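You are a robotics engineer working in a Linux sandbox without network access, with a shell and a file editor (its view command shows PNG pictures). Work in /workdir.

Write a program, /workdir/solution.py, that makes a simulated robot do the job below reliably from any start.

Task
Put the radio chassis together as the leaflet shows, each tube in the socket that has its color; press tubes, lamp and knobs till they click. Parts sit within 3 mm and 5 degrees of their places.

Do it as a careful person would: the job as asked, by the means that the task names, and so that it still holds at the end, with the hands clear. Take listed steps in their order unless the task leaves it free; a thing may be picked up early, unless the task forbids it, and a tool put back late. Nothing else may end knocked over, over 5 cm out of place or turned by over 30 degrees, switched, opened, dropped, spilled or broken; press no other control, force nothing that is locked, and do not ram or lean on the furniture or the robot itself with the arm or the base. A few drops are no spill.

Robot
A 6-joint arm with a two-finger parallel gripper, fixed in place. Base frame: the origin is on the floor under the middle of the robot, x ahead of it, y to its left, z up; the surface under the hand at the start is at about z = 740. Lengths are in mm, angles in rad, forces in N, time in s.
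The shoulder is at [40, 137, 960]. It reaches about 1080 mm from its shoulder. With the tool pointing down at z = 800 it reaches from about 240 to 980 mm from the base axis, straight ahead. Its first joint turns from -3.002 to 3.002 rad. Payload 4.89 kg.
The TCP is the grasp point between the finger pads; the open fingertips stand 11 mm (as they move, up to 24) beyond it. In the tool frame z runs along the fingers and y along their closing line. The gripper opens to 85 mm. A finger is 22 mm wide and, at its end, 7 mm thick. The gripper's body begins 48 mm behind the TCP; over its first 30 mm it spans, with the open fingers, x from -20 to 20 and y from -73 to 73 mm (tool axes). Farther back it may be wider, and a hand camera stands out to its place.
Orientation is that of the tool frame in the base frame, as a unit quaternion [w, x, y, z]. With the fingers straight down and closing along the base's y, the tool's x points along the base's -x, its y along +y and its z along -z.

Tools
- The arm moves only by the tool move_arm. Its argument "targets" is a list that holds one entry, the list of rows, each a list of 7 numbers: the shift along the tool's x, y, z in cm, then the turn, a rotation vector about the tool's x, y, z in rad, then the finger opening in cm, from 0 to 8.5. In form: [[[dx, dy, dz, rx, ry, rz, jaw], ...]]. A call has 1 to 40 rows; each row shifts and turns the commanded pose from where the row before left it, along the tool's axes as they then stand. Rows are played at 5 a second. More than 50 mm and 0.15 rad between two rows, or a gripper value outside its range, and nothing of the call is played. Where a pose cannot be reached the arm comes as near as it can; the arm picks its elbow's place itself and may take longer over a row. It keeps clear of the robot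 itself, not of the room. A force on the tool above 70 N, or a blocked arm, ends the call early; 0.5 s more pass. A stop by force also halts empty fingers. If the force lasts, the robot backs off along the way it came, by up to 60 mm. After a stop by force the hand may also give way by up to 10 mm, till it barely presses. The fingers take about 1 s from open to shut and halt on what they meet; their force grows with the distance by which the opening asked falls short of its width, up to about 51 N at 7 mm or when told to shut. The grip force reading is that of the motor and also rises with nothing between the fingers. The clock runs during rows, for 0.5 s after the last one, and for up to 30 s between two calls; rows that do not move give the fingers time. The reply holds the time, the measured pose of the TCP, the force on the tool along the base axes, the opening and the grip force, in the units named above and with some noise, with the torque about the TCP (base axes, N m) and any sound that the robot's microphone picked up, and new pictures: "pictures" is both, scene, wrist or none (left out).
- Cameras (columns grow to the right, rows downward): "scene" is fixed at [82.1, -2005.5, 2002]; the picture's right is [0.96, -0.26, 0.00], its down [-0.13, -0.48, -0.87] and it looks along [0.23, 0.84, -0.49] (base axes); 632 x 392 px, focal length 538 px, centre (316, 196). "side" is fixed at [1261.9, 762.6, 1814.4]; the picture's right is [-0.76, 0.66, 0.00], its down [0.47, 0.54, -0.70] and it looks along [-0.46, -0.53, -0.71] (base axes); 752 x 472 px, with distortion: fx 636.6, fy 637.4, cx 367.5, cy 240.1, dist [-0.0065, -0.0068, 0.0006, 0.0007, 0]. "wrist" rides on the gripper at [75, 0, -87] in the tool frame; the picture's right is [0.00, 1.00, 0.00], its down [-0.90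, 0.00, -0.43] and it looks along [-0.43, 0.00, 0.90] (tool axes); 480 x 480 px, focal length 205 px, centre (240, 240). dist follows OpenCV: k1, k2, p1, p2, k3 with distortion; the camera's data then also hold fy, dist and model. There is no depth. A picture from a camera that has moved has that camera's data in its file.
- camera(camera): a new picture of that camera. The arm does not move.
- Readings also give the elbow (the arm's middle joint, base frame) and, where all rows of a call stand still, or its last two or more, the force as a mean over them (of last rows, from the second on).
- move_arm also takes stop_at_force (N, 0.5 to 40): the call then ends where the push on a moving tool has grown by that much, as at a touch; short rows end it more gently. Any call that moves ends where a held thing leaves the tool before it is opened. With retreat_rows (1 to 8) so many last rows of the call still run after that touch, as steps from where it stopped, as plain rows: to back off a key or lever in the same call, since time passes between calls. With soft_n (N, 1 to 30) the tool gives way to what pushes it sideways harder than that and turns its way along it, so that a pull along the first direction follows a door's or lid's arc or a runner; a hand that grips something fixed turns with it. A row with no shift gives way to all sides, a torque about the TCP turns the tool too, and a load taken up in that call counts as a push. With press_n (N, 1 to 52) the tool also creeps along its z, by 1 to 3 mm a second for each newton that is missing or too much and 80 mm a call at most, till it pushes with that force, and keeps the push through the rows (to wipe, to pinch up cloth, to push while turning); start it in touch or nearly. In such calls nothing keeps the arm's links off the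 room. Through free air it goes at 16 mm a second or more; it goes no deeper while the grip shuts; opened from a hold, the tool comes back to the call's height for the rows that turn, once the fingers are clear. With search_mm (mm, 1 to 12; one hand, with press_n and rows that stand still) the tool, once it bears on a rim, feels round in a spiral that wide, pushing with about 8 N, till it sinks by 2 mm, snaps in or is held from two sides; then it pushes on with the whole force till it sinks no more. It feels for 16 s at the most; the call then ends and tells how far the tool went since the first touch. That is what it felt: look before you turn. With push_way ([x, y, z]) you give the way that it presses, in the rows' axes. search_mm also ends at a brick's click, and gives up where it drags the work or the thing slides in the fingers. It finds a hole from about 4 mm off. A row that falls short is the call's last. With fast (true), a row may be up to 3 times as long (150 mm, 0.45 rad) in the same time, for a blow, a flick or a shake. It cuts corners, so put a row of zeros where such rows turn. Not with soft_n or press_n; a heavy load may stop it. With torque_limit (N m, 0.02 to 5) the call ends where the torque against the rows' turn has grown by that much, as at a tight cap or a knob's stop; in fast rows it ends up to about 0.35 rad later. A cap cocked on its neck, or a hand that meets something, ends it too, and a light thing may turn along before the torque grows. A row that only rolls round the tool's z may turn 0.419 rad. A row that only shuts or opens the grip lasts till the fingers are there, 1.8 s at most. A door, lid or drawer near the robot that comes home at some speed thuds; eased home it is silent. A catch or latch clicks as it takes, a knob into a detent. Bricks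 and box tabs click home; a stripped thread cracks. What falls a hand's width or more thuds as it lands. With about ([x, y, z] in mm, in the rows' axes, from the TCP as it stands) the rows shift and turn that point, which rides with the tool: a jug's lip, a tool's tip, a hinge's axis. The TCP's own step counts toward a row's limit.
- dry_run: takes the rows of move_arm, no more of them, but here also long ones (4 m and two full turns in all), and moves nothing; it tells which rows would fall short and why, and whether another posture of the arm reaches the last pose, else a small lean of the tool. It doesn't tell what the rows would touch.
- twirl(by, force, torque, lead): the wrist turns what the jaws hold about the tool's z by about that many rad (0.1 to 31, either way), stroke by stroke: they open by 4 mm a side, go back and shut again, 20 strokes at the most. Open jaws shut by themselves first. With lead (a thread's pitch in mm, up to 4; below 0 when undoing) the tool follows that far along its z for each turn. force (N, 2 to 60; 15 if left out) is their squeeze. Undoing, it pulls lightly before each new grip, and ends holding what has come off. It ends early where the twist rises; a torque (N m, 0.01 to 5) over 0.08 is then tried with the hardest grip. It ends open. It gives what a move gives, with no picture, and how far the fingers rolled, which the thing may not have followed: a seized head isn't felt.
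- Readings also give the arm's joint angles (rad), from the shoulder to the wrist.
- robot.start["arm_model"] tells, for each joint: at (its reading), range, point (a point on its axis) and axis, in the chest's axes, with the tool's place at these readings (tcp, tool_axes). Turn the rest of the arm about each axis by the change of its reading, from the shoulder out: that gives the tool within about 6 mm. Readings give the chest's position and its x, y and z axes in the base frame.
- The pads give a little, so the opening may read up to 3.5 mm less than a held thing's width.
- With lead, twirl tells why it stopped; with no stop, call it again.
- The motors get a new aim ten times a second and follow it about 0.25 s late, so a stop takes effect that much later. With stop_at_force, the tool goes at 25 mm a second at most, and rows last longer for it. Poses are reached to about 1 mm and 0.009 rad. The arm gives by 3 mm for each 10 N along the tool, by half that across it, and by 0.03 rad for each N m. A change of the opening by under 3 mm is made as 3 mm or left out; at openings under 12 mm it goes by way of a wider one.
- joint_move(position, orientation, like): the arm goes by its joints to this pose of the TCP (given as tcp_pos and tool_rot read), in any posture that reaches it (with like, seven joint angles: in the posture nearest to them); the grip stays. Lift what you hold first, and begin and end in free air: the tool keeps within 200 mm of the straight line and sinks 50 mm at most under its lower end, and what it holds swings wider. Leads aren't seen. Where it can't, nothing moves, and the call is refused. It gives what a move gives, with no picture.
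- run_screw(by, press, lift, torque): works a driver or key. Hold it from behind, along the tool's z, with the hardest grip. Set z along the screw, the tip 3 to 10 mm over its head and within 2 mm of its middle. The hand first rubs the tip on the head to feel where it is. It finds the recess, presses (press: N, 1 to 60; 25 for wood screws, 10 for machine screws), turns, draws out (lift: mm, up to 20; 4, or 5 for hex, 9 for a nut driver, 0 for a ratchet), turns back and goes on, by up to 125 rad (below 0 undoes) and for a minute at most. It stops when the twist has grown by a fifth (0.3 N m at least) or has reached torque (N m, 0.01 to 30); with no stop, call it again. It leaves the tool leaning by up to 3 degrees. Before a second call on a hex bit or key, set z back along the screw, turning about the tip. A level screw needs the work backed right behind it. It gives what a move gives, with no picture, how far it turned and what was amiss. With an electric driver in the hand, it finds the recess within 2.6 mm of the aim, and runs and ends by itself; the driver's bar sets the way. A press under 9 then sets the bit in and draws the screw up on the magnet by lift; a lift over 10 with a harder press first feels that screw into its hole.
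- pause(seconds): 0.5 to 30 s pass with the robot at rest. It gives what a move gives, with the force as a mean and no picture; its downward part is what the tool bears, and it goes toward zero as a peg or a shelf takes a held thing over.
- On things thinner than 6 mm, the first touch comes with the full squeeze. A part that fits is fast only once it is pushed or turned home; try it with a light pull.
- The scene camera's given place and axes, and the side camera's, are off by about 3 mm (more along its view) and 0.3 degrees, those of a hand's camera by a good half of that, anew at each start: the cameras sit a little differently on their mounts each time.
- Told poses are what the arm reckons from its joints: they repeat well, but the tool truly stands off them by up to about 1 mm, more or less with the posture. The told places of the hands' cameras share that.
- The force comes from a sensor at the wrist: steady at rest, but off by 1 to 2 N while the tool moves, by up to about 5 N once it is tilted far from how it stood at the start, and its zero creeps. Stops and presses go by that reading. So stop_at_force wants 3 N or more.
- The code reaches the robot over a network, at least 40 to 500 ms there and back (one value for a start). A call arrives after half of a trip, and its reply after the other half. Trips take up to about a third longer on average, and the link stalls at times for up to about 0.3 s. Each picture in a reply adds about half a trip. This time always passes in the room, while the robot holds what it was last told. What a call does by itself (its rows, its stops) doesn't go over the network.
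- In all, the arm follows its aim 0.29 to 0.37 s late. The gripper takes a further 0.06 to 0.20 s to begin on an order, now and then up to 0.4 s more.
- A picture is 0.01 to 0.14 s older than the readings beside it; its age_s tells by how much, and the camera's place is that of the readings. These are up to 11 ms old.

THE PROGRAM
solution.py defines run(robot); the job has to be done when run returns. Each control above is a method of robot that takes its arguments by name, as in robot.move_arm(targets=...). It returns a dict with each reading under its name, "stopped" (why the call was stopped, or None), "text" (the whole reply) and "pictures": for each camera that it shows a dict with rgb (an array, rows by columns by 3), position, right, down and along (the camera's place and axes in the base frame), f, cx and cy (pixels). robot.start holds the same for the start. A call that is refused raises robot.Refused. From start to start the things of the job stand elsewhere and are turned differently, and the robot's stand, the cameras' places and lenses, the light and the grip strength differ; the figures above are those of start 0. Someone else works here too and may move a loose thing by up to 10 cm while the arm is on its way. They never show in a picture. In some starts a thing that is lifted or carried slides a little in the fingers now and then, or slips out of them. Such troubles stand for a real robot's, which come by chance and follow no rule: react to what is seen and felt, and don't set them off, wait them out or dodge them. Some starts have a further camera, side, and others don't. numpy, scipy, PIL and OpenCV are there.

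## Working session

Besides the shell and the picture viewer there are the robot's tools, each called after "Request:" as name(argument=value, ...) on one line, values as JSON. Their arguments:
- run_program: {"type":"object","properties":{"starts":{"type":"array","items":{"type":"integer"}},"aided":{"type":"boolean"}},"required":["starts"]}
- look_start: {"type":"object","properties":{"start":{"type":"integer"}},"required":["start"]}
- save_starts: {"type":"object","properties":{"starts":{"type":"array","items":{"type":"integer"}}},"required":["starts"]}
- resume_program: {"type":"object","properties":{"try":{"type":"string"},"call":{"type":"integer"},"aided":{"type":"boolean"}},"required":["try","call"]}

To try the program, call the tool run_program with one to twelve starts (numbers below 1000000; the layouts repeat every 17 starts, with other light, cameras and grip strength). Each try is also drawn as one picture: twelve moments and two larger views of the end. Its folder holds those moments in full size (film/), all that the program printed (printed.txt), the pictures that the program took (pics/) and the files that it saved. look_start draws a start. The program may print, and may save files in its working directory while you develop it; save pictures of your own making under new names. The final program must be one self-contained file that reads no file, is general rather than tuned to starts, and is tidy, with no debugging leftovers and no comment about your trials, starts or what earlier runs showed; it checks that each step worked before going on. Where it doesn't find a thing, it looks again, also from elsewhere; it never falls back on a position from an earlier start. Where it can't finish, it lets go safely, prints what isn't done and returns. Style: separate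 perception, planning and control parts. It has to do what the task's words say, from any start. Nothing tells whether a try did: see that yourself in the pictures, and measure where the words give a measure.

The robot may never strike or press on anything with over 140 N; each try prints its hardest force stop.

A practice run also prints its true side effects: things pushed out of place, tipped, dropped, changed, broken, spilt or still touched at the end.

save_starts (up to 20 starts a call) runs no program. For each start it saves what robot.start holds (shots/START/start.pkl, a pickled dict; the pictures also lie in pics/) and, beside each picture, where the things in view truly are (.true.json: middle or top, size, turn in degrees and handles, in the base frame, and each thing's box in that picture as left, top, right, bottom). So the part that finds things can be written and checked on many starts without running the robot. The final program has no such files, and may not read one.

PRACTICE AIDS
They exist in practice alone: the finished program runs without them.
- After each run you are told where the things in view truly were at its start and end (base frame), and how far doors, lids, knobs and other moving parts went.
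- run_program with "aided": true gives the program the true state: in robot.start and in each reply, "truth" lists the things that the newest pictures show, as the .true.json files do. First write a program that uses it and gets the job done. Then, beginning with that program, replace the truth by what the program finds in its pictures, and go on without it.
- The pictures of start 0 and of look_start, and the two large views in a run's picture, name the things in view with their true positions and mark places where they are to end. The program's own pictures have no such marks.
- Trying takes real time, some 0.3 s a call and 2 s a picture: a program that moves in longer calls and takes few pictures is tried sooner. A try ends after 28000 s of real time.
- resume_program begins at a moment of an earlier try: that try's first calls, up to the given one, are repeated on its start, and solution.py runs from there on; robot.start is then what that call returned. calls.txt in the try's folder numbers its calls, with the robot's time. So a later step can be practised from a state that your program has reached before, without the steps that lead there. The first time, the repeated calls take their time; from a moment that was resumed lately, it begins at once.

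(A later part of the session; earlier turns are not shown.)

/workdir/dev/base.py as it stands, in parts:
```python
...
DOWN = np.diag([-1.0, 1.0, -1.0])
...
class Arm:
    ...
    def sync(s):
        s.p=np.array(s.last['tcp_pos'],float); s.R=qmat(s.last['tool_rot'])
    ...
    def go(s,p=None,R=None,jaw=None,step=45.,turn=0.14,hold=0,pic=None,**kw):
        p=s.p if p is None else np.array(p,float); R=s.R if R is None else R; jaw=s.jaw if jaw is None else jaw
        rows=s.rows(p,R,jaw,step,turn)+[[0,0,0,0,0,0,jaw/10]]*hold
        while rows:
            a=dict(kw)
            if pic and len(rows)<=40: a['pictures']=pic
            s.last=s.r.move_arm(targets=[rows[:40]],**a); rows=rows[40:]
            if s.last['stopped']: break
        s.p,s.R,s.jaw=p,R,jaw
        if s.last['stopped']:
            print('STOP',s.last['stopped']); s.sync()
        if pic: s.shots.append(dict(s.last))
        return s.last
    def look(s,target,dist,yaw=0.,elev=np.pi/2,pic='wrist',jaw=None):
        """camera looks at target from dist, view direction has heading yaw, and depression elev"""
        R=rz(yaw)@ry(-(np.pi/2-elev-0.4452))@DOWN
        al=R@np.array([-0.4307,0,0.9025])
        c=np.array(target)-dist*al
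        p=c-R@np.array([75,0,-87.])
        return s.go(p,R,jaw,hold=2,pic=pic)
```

View /workdir/v.png

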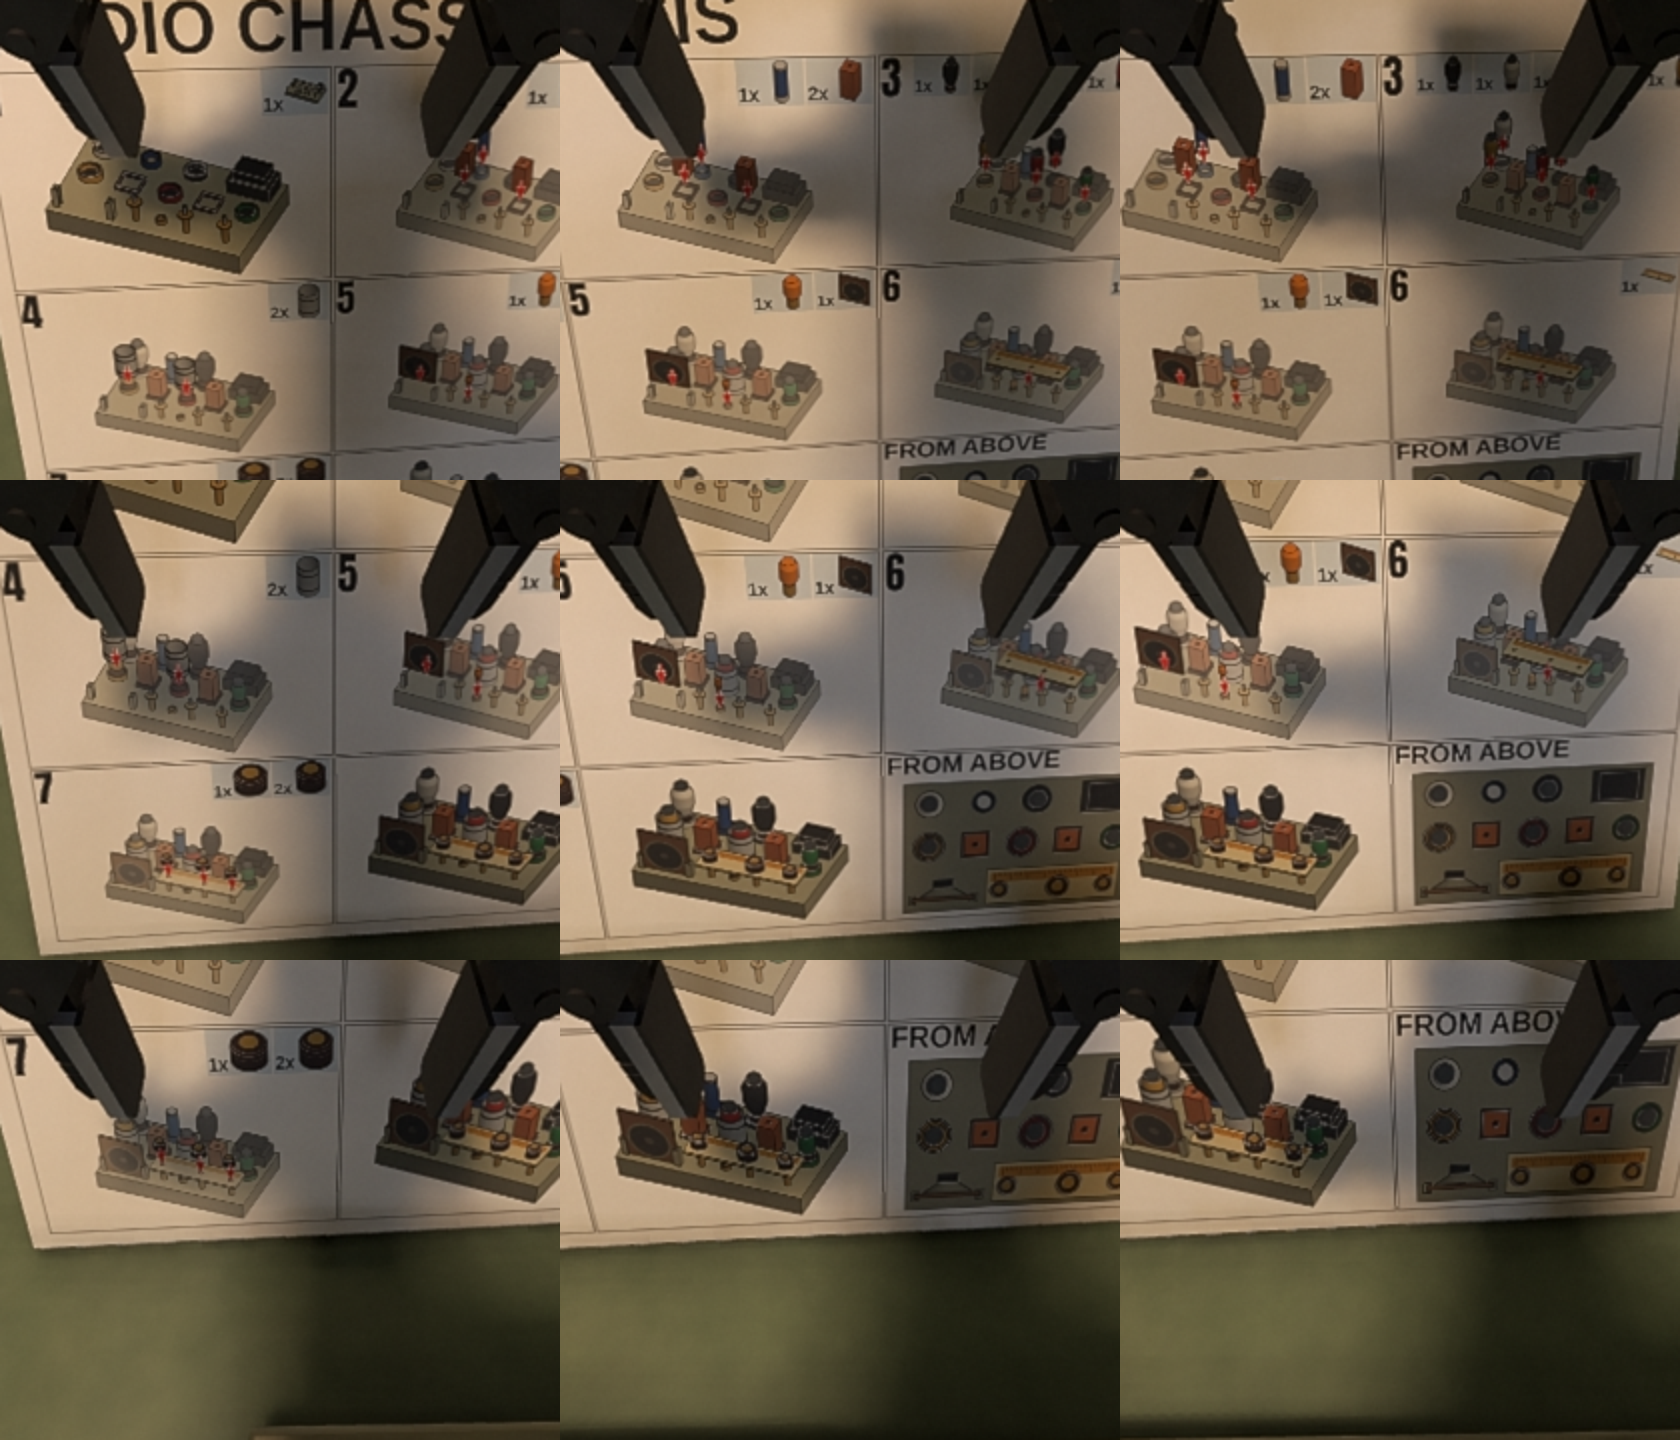

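View /workdir/v2.png

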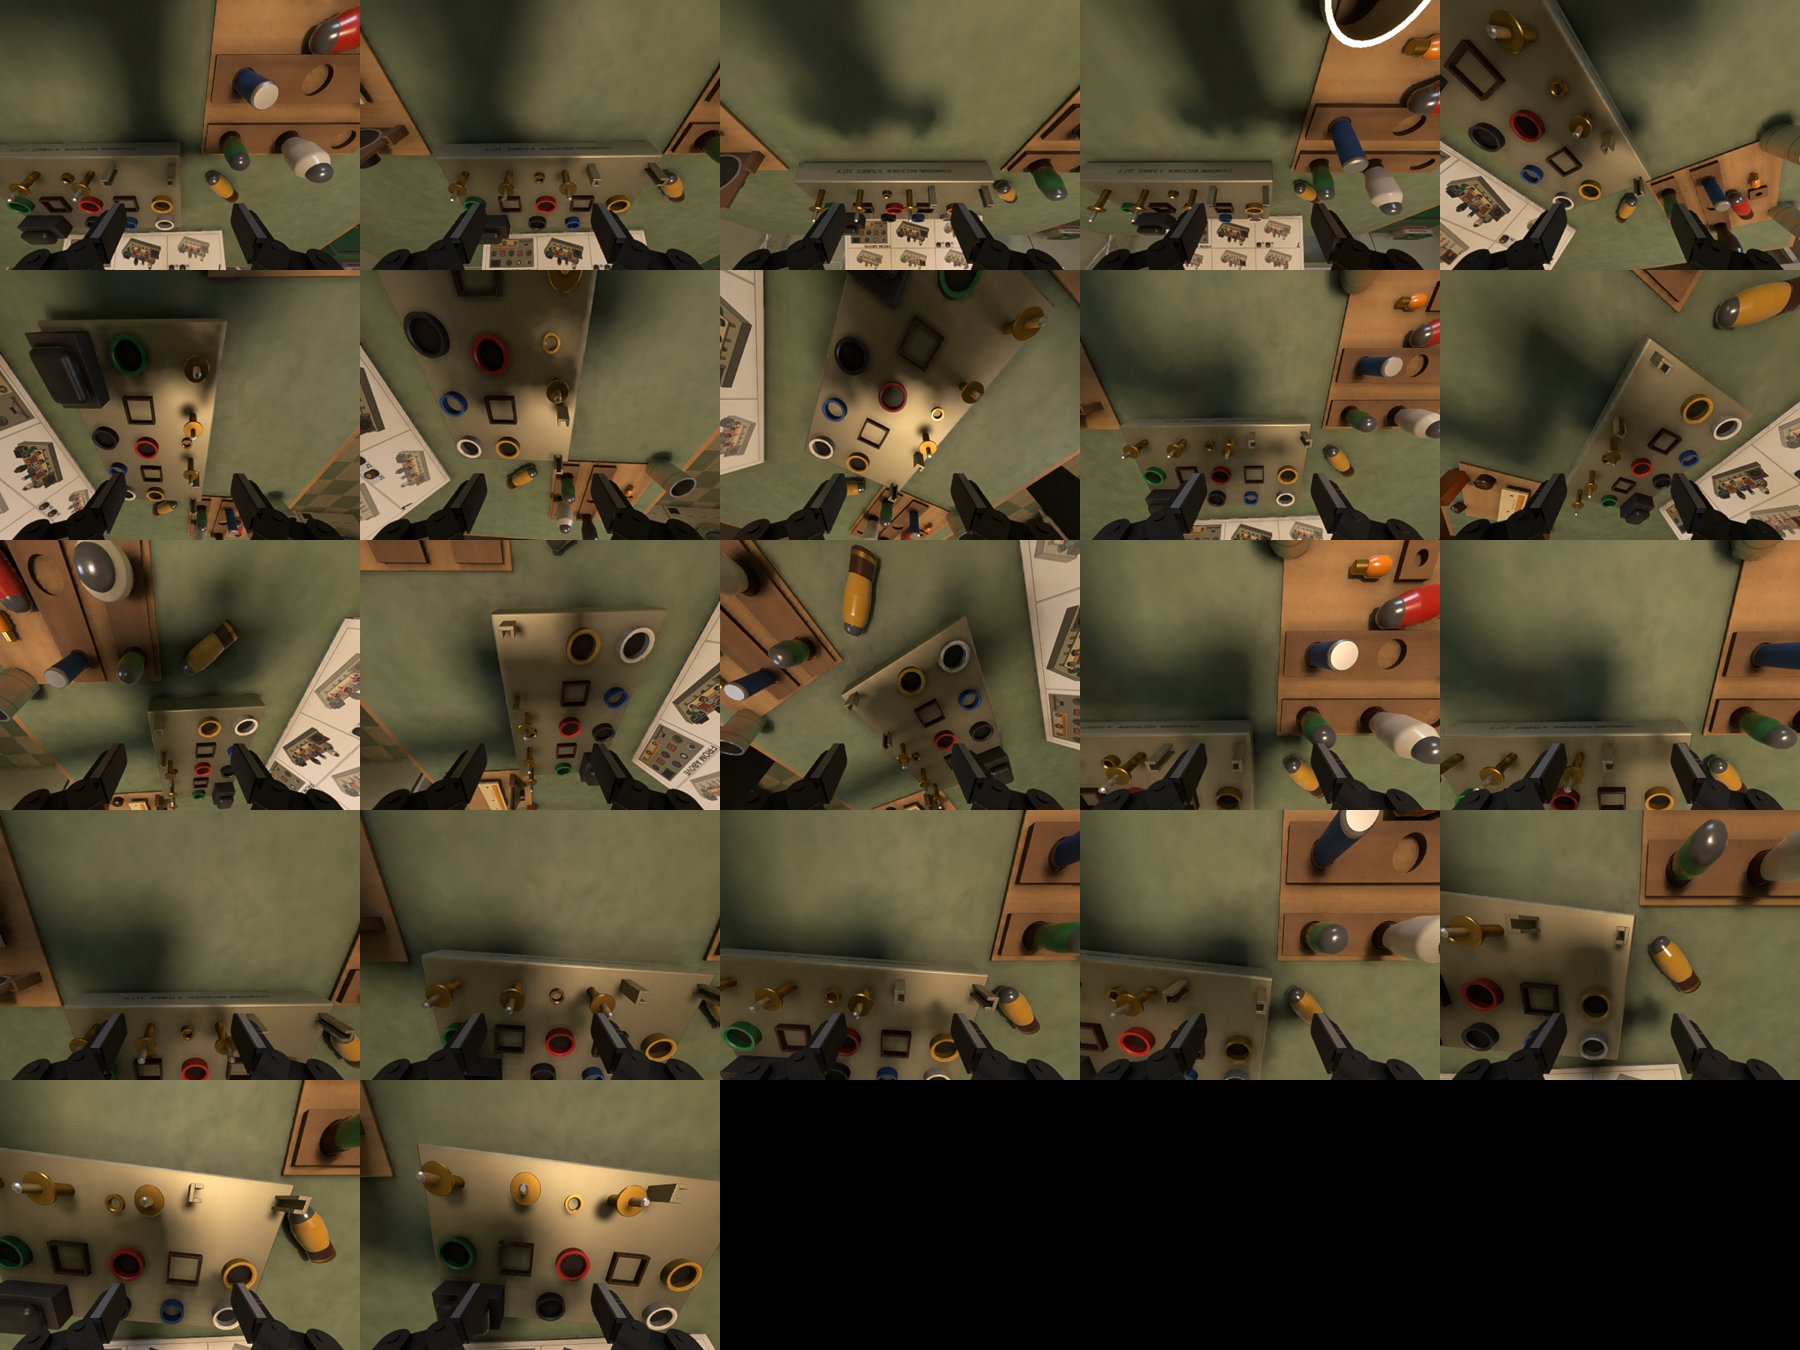

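```bash
cd /workdir; python3 - <<'E'
import pickle,numpy as np
from scipy.spatial.transform import Rotation as Rot
sh=pickle.load(open('runs/003_start0/shots.pkl','rb'))
print(sh[7]['text'], sh[7]['stopped']); print(sh[6]['text']); print(sh[6].keys())
for d in sh[::3]:
    w=d['pictures']['wrist']; q=d['tool_rot']; R=Rot.from_quat([q[1],q[2],q[3],q[0]]).as_matrix()
    print(np.round(R.T@(w['position']-d['tcp_pos']),1),np.round(R.T@w['along'],4),np.round(R.T@w['right'],4),w['position'],w['along'],d['tool_rot'])
E
```

```text
t: 15.7
tcp_pos: [1041.7, -82.5, 984.6]
tool_rot: [0.197, 0.001, 0.98, -0.002]
contact_force: [-0.7, 0.7, -0.3]
moment: [-0.08, -0.12, -0.05]
gripper_width: 85.1
gripper_force: 0.0
joint angles: [-0.243, 1.285, 0.0, 0.054, 1.724, 1.482, -0.222]
elbow: [458.1, -91.3, 1079.9]
out of reach, approached as far as the arm can: row 1 (row 1: joint 3 at its end (1 is at the shoulder); short by 12.0 mm and 0.0 rad)
joints allow a turn about the tool's z of: [3.142, -2.793]
chest position: [0.2, 0.0, 960.0]
chest axes: [[1.0, 0.0, 0.0], [0.0, 1.0, 0.0], [0.0, 0.0, 1.0]] None
t: 14.7
tcp_pos: [1042.3, -59.4, 984.4]
tool_rot: [0.193, 0.001, 0.981, -0.001]
contact_force: [-0.9, -0.5, -0.3]
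moment: [0.09, -0.13, 0.04]
gripper_width: 85.1
gripper_force: 0.1
joint angles: [-0.216, 1.3, 0.0, 0.021, 1.702, 1.492, -0.199]
elbow: [460.9, -81.0, 1073.9]
out of reach, approached as far as the arm can: row 2 (row 2: joint 3 at its end (1 is at the shoulder); short by 5.0 mm and 0.0 rad)
joints allow a turn about the tool's z of: [3.142, -2.793]
chest position: [0.2, 0.0, 960.0]
chest axes: [[1.0, 0.0, 0.0], [0.0, 1.0, 0.0], [0.0, 0.0, 1.0]]
dict_keys(['stopped', 'text', 't', 'tcp_pos', 'tool_rot', 'contact_force', 'moment', 'gripper_width', 'gripper_force', 'joint angles', 'elbow', 'out of reach, approached as far as the arm can', "joints allow a turn about the tool's z of", 'chest position', 'chest axes', 'pictures'])
[ 74.6  -0.4 -87.5] [-4.305e-01 -7.000e-04  9.027e-01] [-2.e-04  1.e+00  7.e-04] [ 810.   -60.5 1049.7] [ 0.8185 -0.002  -0.5746] [0.254, 0.001, 0.967, 0.0]
[ 74.7  -0.5 -87.4] [-4.304e-01  3.000e-04  9.026e-01] [ 8.e-04  1.e+00 -1.e-04] [855.   80.8 912.4] [ 0.633  -0.0052 -0.7741] [0.12, 0.002, 0.993, -0.002]
[ 75.   -0.4 -87.3] [-0.4319 -0.001   0.9019] [-1.1e-03  1.0e+00  5.0e-04] [ 939.8  -59.5 1036.8] [ 0.7414 -0.0038 -0.6711] [0.193, 0.001, 0.981, -0.001]
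[ 74.7  -0.6 -87.5] [-4.307e-01 -1.000e-04  9.025e-01] [0.e+00 1.e+00 3.e-04] [858.4 -82.9 906.9] [ 0.6411 -0.0023 -0.7674] [0.125, 0.002, 0.992, 0.0]
[ 74.7  -0.6 -87.1] [-4.309e-01  3.000e-04  9.024e-01] [-4.e-04  1.e+00 -5.e-04] [504.2 -53.4 895.1] [ 0.8508  0.0015 -0.5255] [0.282, -0.002, 0.959, -0.001]
[ 75.6   0.1 -87.6] [-0.4302 -0.0018  0.9027] [-8.0000e-04  1.0001e+00  1.6000e-03] [ 729.7 -207.9  959.7] [ 0.0416  0.6442 -0.7637] [-0.109, 0.705, -0.698, -0.071]
[ 74.7  -0.6 -87.1] [-4.318e-01  5.000e-04  9.020e-01] [ 2.e-04  1.e+00 -5.e-04] [ 613.7    6.9 1003. ] [ 0.4904  0.0014 -0.8715] [0.033, 0.001, 0.999, 0.001]
[ 74.5   0.4 -87. ] [-4.306e-01  3.000e-04  9.026e-01] [ 0.e+00  1.e+00 -2.e-04] [730.1 102.1 960.1] [ 0.0433 -0.6425 -0.7651] [0.109, 0.704, 0.698, -0.069]
[ 74.6  -0.5 -87.4] [-4.314e-01 -4.000e-04  9.022e-01] [-4.e-04  1.e+00  2.e-04] [616.1   7.2 925.1] [ 3.913e-01  6.000e-04 -9.203e-01] [-0.022, 0.001, 1.0, 0.001]
[ 74.8  -0.8 -87.4] [-4.313e-01 -6.000e-04  9.022e-01] [1.e-04 1.e+00 8.e-04] [675.9   7.5 928.3] [ 3.912e-01  4.000e-04 -9.203e-01] [-0.022, 0.001, 1.0, 0.001]
[ 75.   -0.5 -87.5] [-4.314e-01 -4.000e-04  9.021e-01] [-4.e-04  1.e+00  2.e-04] [735.7   7.2 931.5] [ 3.913e-01  6.000e-04 -9.202e-01] [-0.022, 0.001, 1.0, 0.001]
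```

Request:
save_starts(starts=[17,18,19,20,37,54,105,311,1003,2500,7777,12345,54321,99999,123456,500000,777777,999999])

```text
shots/17: start.pkl, pics/000_scene.true.json, pics/000_wrist.true.json, pics/000_side.true.json
shots/18: start.pkl, pics/000_scene.true.json, pics/000_wrist.true.json, pics/000_side.true.json
shots/19: start.pkl, pics/000_scene.true.json, pics/000_wrist.true.json, pics/000_side.true.json
shots/20: start.pkl, pics/000_scene.true.json, pics/000_wrist.true.json, pics/000_side.true.json
shots/37: start.pkl, pics/000_scene.true.json, pics/000_wrist.true.json, pics/000_side.true.json
shots/54: start.pkl, pics/000_scene.true.json, pics/000_wrist.true.json, pics/000_side.true.json
shots/105: start.pkl, pics/000_scene.true.json, pics/000_wrist.true.json, pics/000_side.true.json
shots/311: start.pkl, pics/000_scene.true.json, pics/000_wrist.true.json, pics/000_side.true.json
shots/1003: start.pkl, pics/000_scene.true.json, pics/000_wrist.true.json, pics/000_side.true.json
shots/2500: start.pkl, pics/000_scene.true.json, pics/000_wrist.true.json, pics/000_side.true.json
shots/7777: start.pkl, pics/000_scene.true.json, pics/000_wrist.true.json, pics/000_side.true.json
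shots/12345: start.pkl, pics/000_scene.true.json, pics/000_wrist.true.json, pics/000_side.true.json
shots/54321: start.pkl, pics/000_scene.true.json, pics/000_wrist.true.json, pics/000_side.true.json
shots/99999: start.pkl, pics/000_scene.true.json, pics/000_wrist.true.json, pics/000_side.true.json
shots/123456: start.pkl, pics/000_scene.true.json, pics/000_wrist.true.json, pics/000_side.true.json
shots/500000: start.pkl, pics/000_scene.true.json, pics/000_wrist.true.json, pics/000_side.true.json
shots/777777: start.pkl, pics/000_scene.true.json, pics/000_wrist.true.json, pics/000_side.true.json
shots/999999: start.pkl, pics/000_scene.true.json, pics/000_wrist.true.json, pics/000_side.true.json
```

```bash
cd /workdir; python3 - <<'E'
import pickle,numpy as np,glob,os
from PIL import Image,ImageDraw
from scipy.spatial.transform import Rotation as Rot
S=sorted(int(x) for x in os.listdir('shots'))
W=Image.new('RGB',(7*260,5*260));W2=Image.new('RGB',(7*240,5*280))
for j,s in enumerate(S):
    d=pickle.load(open(f'shots/{s}/start.pkl','rb'))
    w=d['pictures']['wrist']; q=d['tool_rot']; R=Rot.from_quat([q[1],q[2],q[3],q[0]]).as_matrix()
    if s>16: print(s,s%17,d['tcp_pos'],np.round(R.T@(w['position']-d['tcp_pos']),1),w['f'],w['cx'],w['cy'],w.get('dist'),w['rgb'].shape,list(d['pictures']),d['arm_model']['point'][0])
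    im=Image.fromarray(w['rgb']); W.paste(im.resize((260,260)),((j%7)*260,(j//7)*260))
    c=im.crop((115,262,175,332)).resize((240,280),Image.NEAREST); dr=ImageDraw.Draw(c); dr.line((0,40,240,40),fill='red'); dr.line((204,0,204,280),fill='red'); dr.text((2,2),str(s))
    W2.paste(c,((j%7)*240,(j//7)*280))
W.save('v.png');W2.save('v2.png')
E
```

```text
17 0 [488.6, 360.4, 1030.0] [ 75.2   0.9 -87.4] 205.1 240.0 240.0 None (480, 480, 3) ['scene', 'wrist', 'side'] [60.0, 0.0, 0.0]
18 1 [614.4, -189.3, 1064.6] [ 75.8  -0.4 -87.3] 205.1 240.0 240.0 None (480, 480, 3) ['scene', 'wrist', 'side'] [60.0, 0.0, 0.0]
19 2 [587.5, -168.8, 1089.4] [ 74.4   0.6 -87.3] 205.1 240.0 240.0 None (480, 480, 3) ['scene', 'wrist', 'side'] [60.0, 0.0, 0.0]
20 3 [522.8, -288.1, 1093.5] [ 74.5   0.4 -87.4] 205.1 240.0 240.0 None (480, 480, 3) ['scene', 'wrist', 'side'] [60.0, 0.0, 0.0]
37 3 [544.9, 341.8, 1099.0] [ 75.9   0.2 -87.4] 205.1 240.0 240.0 None (480, 480, 3) ['scene', 'wrist', 'side'] [60.0, 0.0, 0.0]
54 3 [458.4, -170.2, 1072.6] [ 74.4  -0.3 -87.9] 205.1 240.0 240.0 None (480, 480, 3) ['scene', 'wrist', 'side'] [60.0, 0.0, 0.0]
105 3 [534.7, -152.4, 1036.8] [ 75.8  -0.4 -87.6] 205.1 240.0 240.0 None (480, 480, 3) ['scene', 'wrist', 'side'] [60.0, 0.0, 0.0]
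311 5 [541.1, 292.6, 1042.9] [ 75.2   1.2 -87.5] 205.1 240.0 240.0 None (480, 480, 3) ['scene', 'wrist', 'side'] [60.0, 0.0, 0.0]
1003 0 [381.9, -222.4, 1028.9] [ 75.7  -1.1 -87.3] 205.1 240.0 240.0 None (480, 480, 3) ['scene', 'wrist', 'side'] [60.0, 0.0, 0.0]
2500 1 [527.2, -278.8, 1036.6] [ 75.2  -0.8 -87.5] 205.1 240.0 240.0 None (480, 480, 3) ['scene', 'wrist', 'side'] [60.0, 0.0, 0.0]
7777 8 [394.0, -228.5, 1043.3] [ 74.4  -0.7 -87.7] 205.1 240.0 240.0 None (480, 480, 3) ['scene', 'wrist', 'side'] [60.0, 0.0, 0.0]
12345 3 [501.8, -380.0, 1018.6] [ 74.5  -0.4 -87.2] 205.1 240.0 240.0 None (480, 480, 3) ['scene', 'wrist', 'side'] [60.0, 0.0, 0.0]
54321 6 [432.8, 320.7, 1019.0] [ 75.8   0.4 -87.7] 205.1 240.0 240.0 None (480, 480, 3) ['scene', 'wrist', 'side'] [60.0, 0.0, 0.0]
99999 5 [419.0, -374.7, 1019.7] [ 75.8  -0.8 -87.5] 205.1 240.0 240.0 None (480, 480, 3) ['scene', 'wrist', 'side'] [60.0, 0.0, 0.0]
123456 2 [557.9, 52.8, 1022.1] [ 75.4  -0.4 -87.7] 205.1 240.0 240.0 None (480, 480, 3) ['scene', 'wrist', 'side'] [60.0, 0.0, 0.0]
500000 13 [542.3, 15.9, 998.6] [ 75.7  -0.6 -87.5] 205.1 240.0 240.0 None (480, 480, 3) ['scene', 'wrist', 'side'] [60.0, 0.0, 0.0]
777777 10 [529.2, 352.3, 1101.6] [ 75.4  -1.1 -87.3] 205.1 240.0 240.0 None (480, 480, 3) ['scene', 'wrist', 'side'] [60.0, 0.0, 0.0]
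999999 8 [439.7, 468.7, 997.1] [ 74.7   0.8 -87.4] 205.1 240.0 240.0 None (480, 480, 3) ['scene', 'wrist', 'side'] [60.0, 0.0, 0.0]
```

View /workdir/v.png

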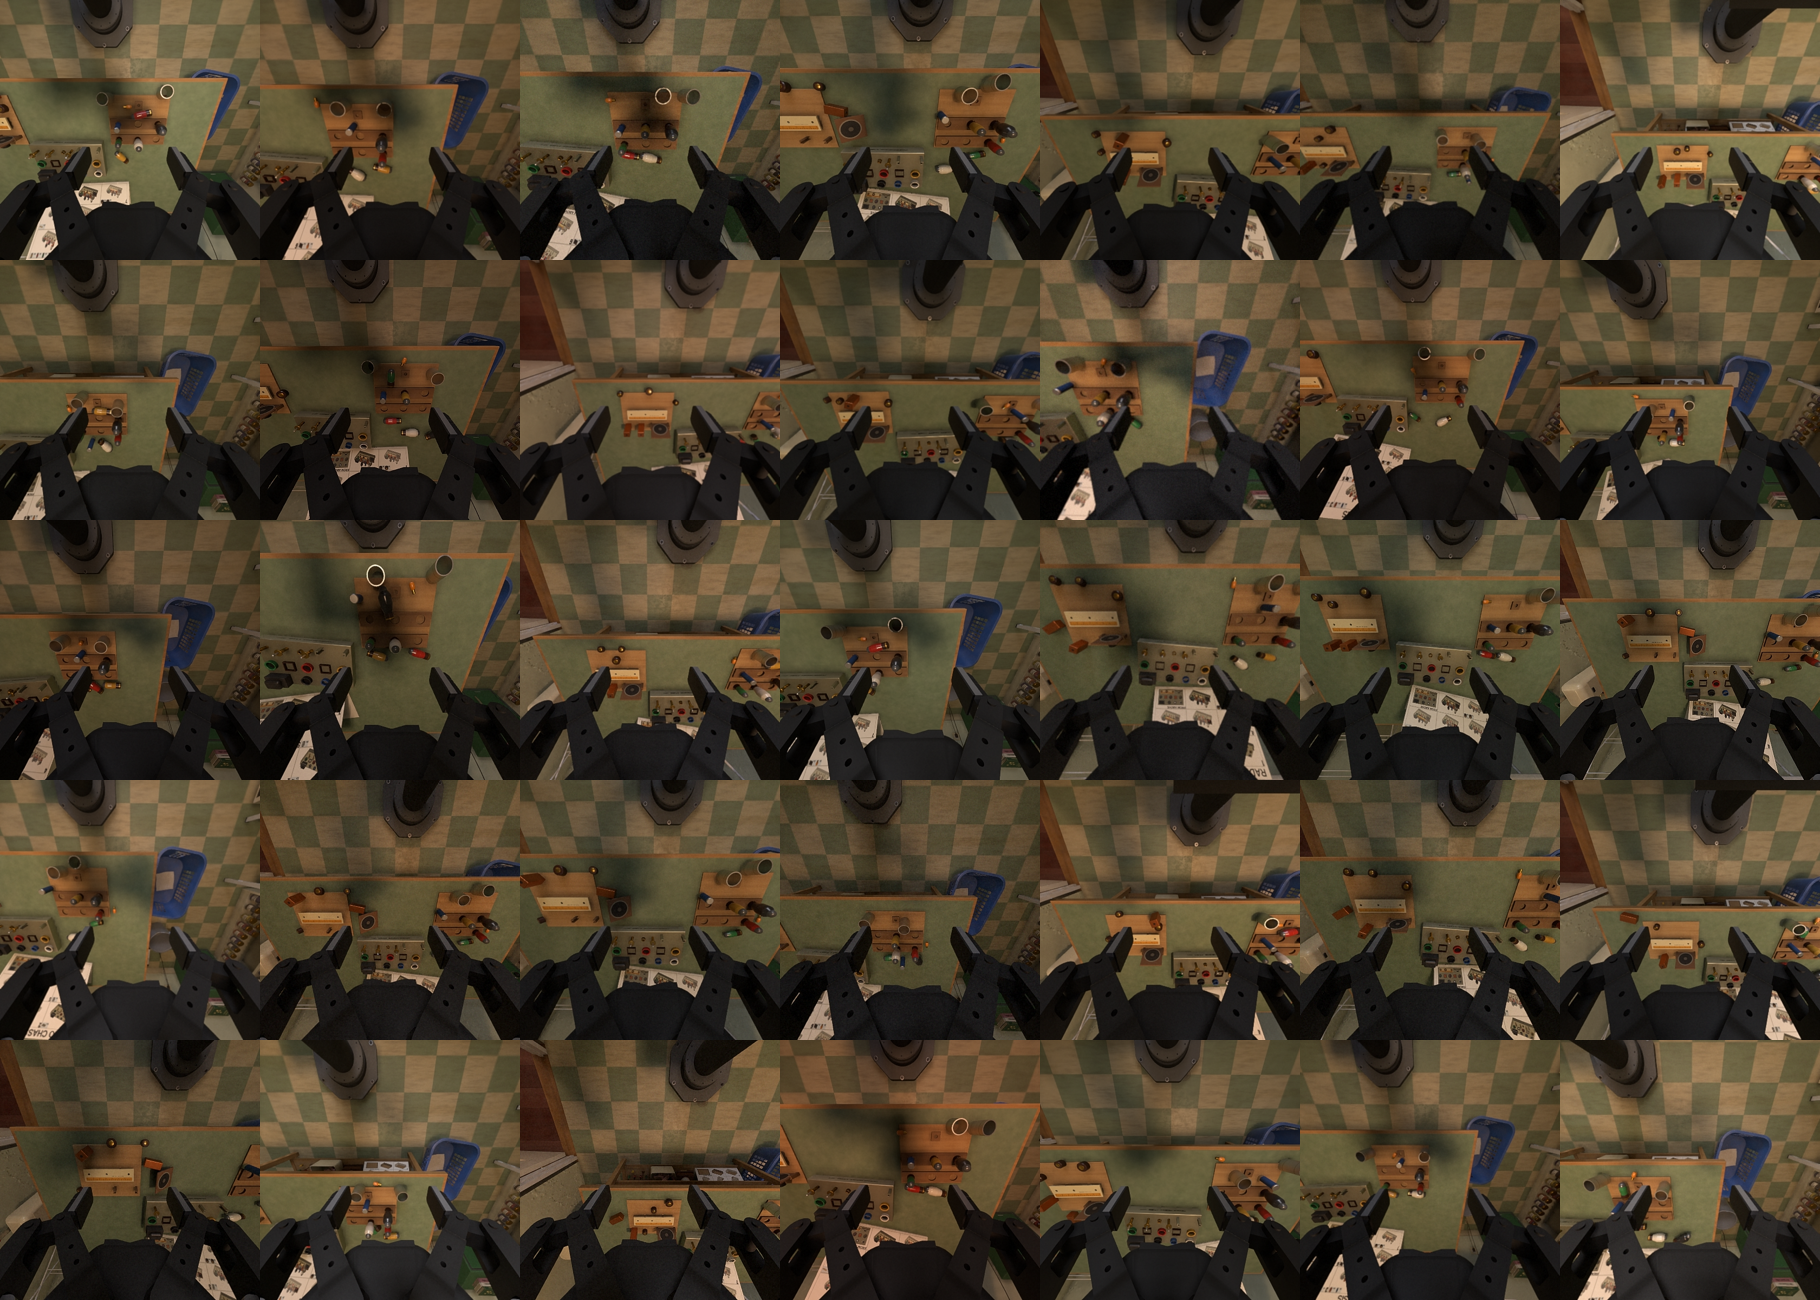

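View /workdir/v2.png

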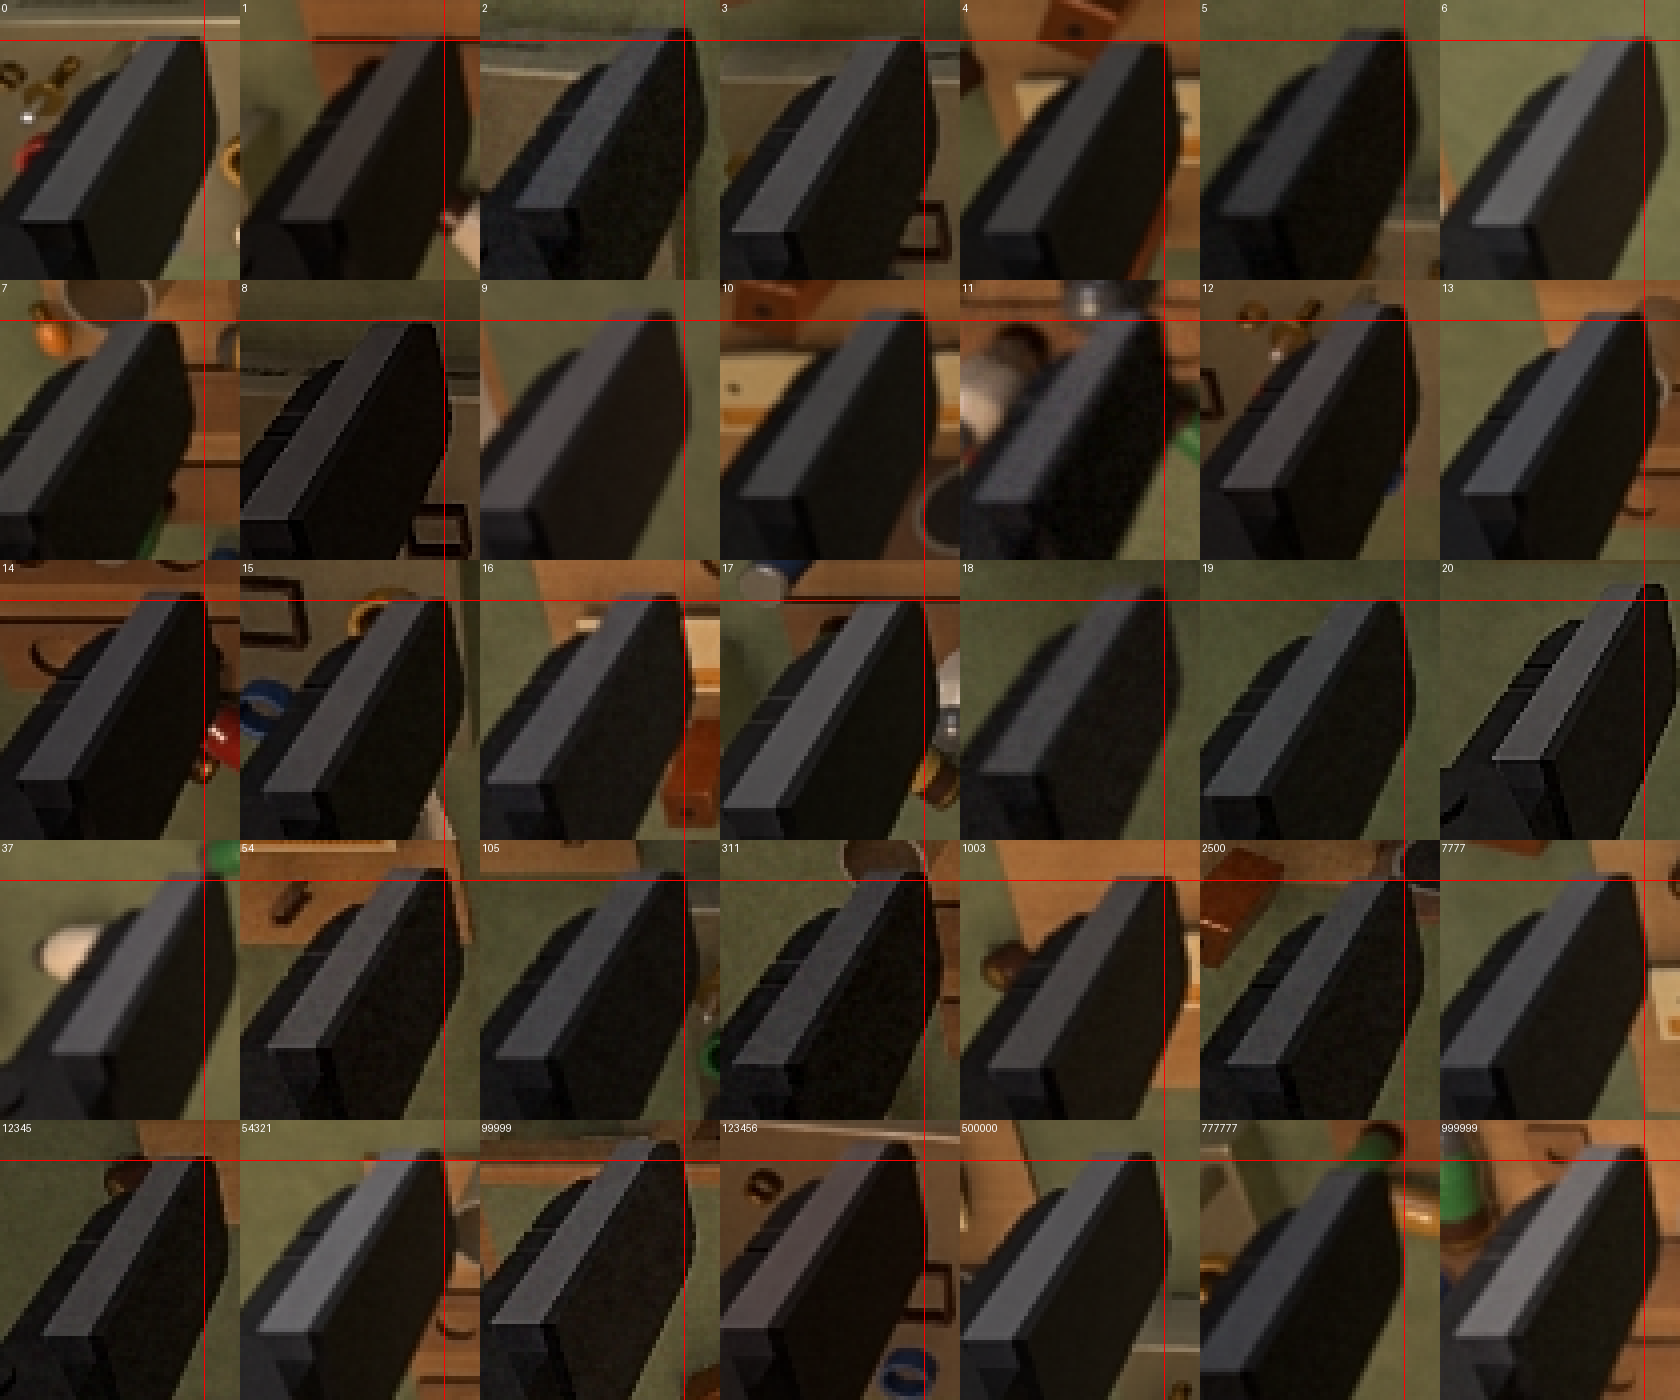

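```bash
cd /workdir; python3 - <<'E'
s=open('dev/base.py').read()
s=s.replace("""            if s.last['stopped']: break
        s.p,s.R,s.jaw=p,R,jaw
        if s.last['stopped']:
            print('STOP',s.last['stopped']); s.sync()""","""            if s.last['stopped'] or 'out of reach' in s.last['text']: break
        s.p,s.R,s.jaw=p,R,jaw
        if s.last['stopped'] or 'out of reach' in s.last['text']:
            print('STOP',s.last['stopped'],'out of reach' in s.last['text']); s.sync()""")
s=s.replace("""        return s.go(p,R,jaw,hold=2,pic=pic)""","""        while p[2]<868 or c[2]<905:
            c=c-al*2; p=p-al*2
        return s.go(p,R,jaw,hold=2,pic=pic)""")
open('dev/base.py','w').write(s)
E
cat dev/base.py > solution.py; cat >> solution.py <<'E'
def run(robot):
    a=Arm(robot)
    c=np.array([804,-167,780.])
    r=a.go([700,-160,1000],DOWN)
    for yaw,el,d,off in [(0,64,260,(60,0)),(0,64,200,(40,80)),(0,64,200,(40,-80)),(0,80,200,(0,-80)),(0,80,200,(0,80)),(0,40,200,(20,60)),(0,40,200,(20,-60)),(60,55,200,(0,30)),(90,55,200,(0,-60)),(90,55,200,(0,60)),(90,55,200,(0,160)),(140,64,220,(-30,0)),(60,64,260,(0,0)),(-60,55,200,(0,-60)),(-90,55,200,(0,60)),(-90,55,200,(0,-60)),(-90,55,200,(0,-160)),(-140,64,220,(-30,0))]:
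        r=a.look(c+[off[0],off[1],0],d,np.radians(yaw),np.radians(el))
    r=a.go([700,-160,1000],DOWN)
    for c in ([640,130,760],[760,130,750],[560,100,760],[620,-300,750],[600,-460,750]):
        for yaw,el,d in [(0,75,200),(-60,50,220),(-110,50,220),(0,45,220),(60,50,220),(110,50,220)]:
            r=a.look(np.array(c)+40*np.array([np.cos(np.radians(yaw)),np.sin(np.radians(yaw)),0]),d,np.radians(yaw),np.radians(el))
        r=a.go([c[0],c[1],950],DOWN)
    r=a.go([600,-160,900],DOWN)
    for j in (85,70,55,40,30,20,12,0):
        r=a.go(jaw=j,hold=5,pic='wrist'); print(j,r['gripper_width'],r['gripper_force'])
    pickle.dump(a.shots,open('shots.pkl','wb'))
E
```

```text
(no output)
```

Request:
run_program(starts=[20])

```text
start 20: the program ran to its end; ended at 188 s after 64 calls; force stops 0; side effects: none; picture: runs/005_start20/film.png
truly, at the start (base frame, mm): radio chassis middle [804.0, -167.0, 785.0], turned -90.0 degrees; tube shield middle [489.0, 160.0, 772.0], turned 31.0 degrees; coil can middle [524.0, -520.0, 776.0], turned -143.0 degrees; tube shield middle [517.0, 84.0, 775.0], turned -100.0 degrees; coil can middle [568.0, -302.0, 754.0], turned -13.0 degrees; filter capacitor middle [580.0, 28.0, 779.0], turned -62.0 degrees; radio speaker middle [625.0, -266.0, 757.0], turned 0.0 degrees; dial plate middle [610.0, -455.0, 760.0], turned -90.0 degrees; gold radio tube middle [615.0, 135.0, 785.0], turned -90.0 degrees; red radio tube middle [685.0, 213.0, 785.0], turned -90.0 degrees; green radio tube middle [744.0, 183.0, 753.0], turned 15.0 degrees; white radio tube middle [820.0, 77.0, 758.0], turned 177.0 degrees; black radio tube middle [615.0, 213.0, 791.0], turned -90.0 degrees; dial lamp middle [678.0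, 270.0, 747.0], turned 91.0 degrees; small radio knob middle [680.0, -574.0, 754.0], turned 31.0 degrees; large tuning knob middle [498.0, -439.0, 753.0], turned -103.0 degrees
truly, at the end (base frame, mm): radio chassis middle [804.0, -167.0, 785.0], turned -90.0 degrees; tube shield middle [489.0, 160.0, 772.0], turned 31.0 degrees; coil can middle [524.0, -520.0, 776.0], turned -143.0 degrees; tube shield middle [517.0, 84.0, 775.0], turned -100.0 degrees; coil can middle [568.0, -302.0, 754.0], turned -13.0 degrees; filter capacitor middle [580.0, 28.0, 779.0], turned -62.0 degrees; radio speaker middle [625.0, -266.0, 757.0], turned 0.0 degrees; dial plate middle [610.0, -455.0, 760.0], turned -90.0 degrees; gold radio tube middle [615.0, 135.0, 785.0], turned -90.0 degrees; red radio tube middle [685.0, 213.0, 785.0], turned -90.0 degrees; green radio tube middle [744.0, 183.0, 753.0], turned 15.0 degrees; white radio tube middle [820.0, 77.0, 758.0], turned 177.0 degrees; black radio tube middle [615.0, 213.0, 791.0], turned -90.0 degrees; small radio knob middle [680.0, -574.0, 754.0], turned 31.0 degrees; large tuning knob middle [498.0, -439.0, 753.0], turned -103.0 degrees; small radio knob middle [498.0, -332.0, 752.0], turned 5.0 degrees
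85 85.2 0.1
70 70.4 0.1
55 55.2 0.2
40 40.4 0.1
30 30.4 0.1
20 20.4 0.0
12 12.4 0.0
0 0.0 31.2
```

```bash
cd /workdir; cat > dev/sm.py <<'E'
import sys,pickle
from PIL import Image,ImageDraw
# sm.py pkl scale cols crop idx...
sh=pickle.load(open(sys.argv[1],'rb')); sc=float(sys.argv[2]); cols=int(sys.argv[3]); crop=tuple(map(int,sys.argv[4].split(',')))
idx=[]
for a in sys.argv[5:]:
    if '-' in a: b,c=a.split('-'); idx+=range(int(b),int(c)+1)
    else: idx.append(int(a))
ims=[]
for i in idx:
    im=Image.fromarray(sh[i]['pictures']['wrist']['rgb']).crop(crop); im=im.resize((int(im.width*sc),int(im.height*sc)),Image.BICUBIC)
    im=im.point(lambda v:int(255*(v/255)**0.8))
    ImageDraw.Draw(im).text((3,3),str(i),fill='yellow'); ims.append(im)
w,h=ims[0].size
W=Image.new('RGB',(w*cols,h*((len(ims)+cols-1)//cols)))
for j,i in enumerate(ims): W.paste(i,((j%cols)*w,(j//cols)*h))
W.save('v.png')
E
python3 dev/sm.py runs/005_start20/shots.pkl 0.66 6 0,0,480,340 0-47
```

```text
(no output)
```

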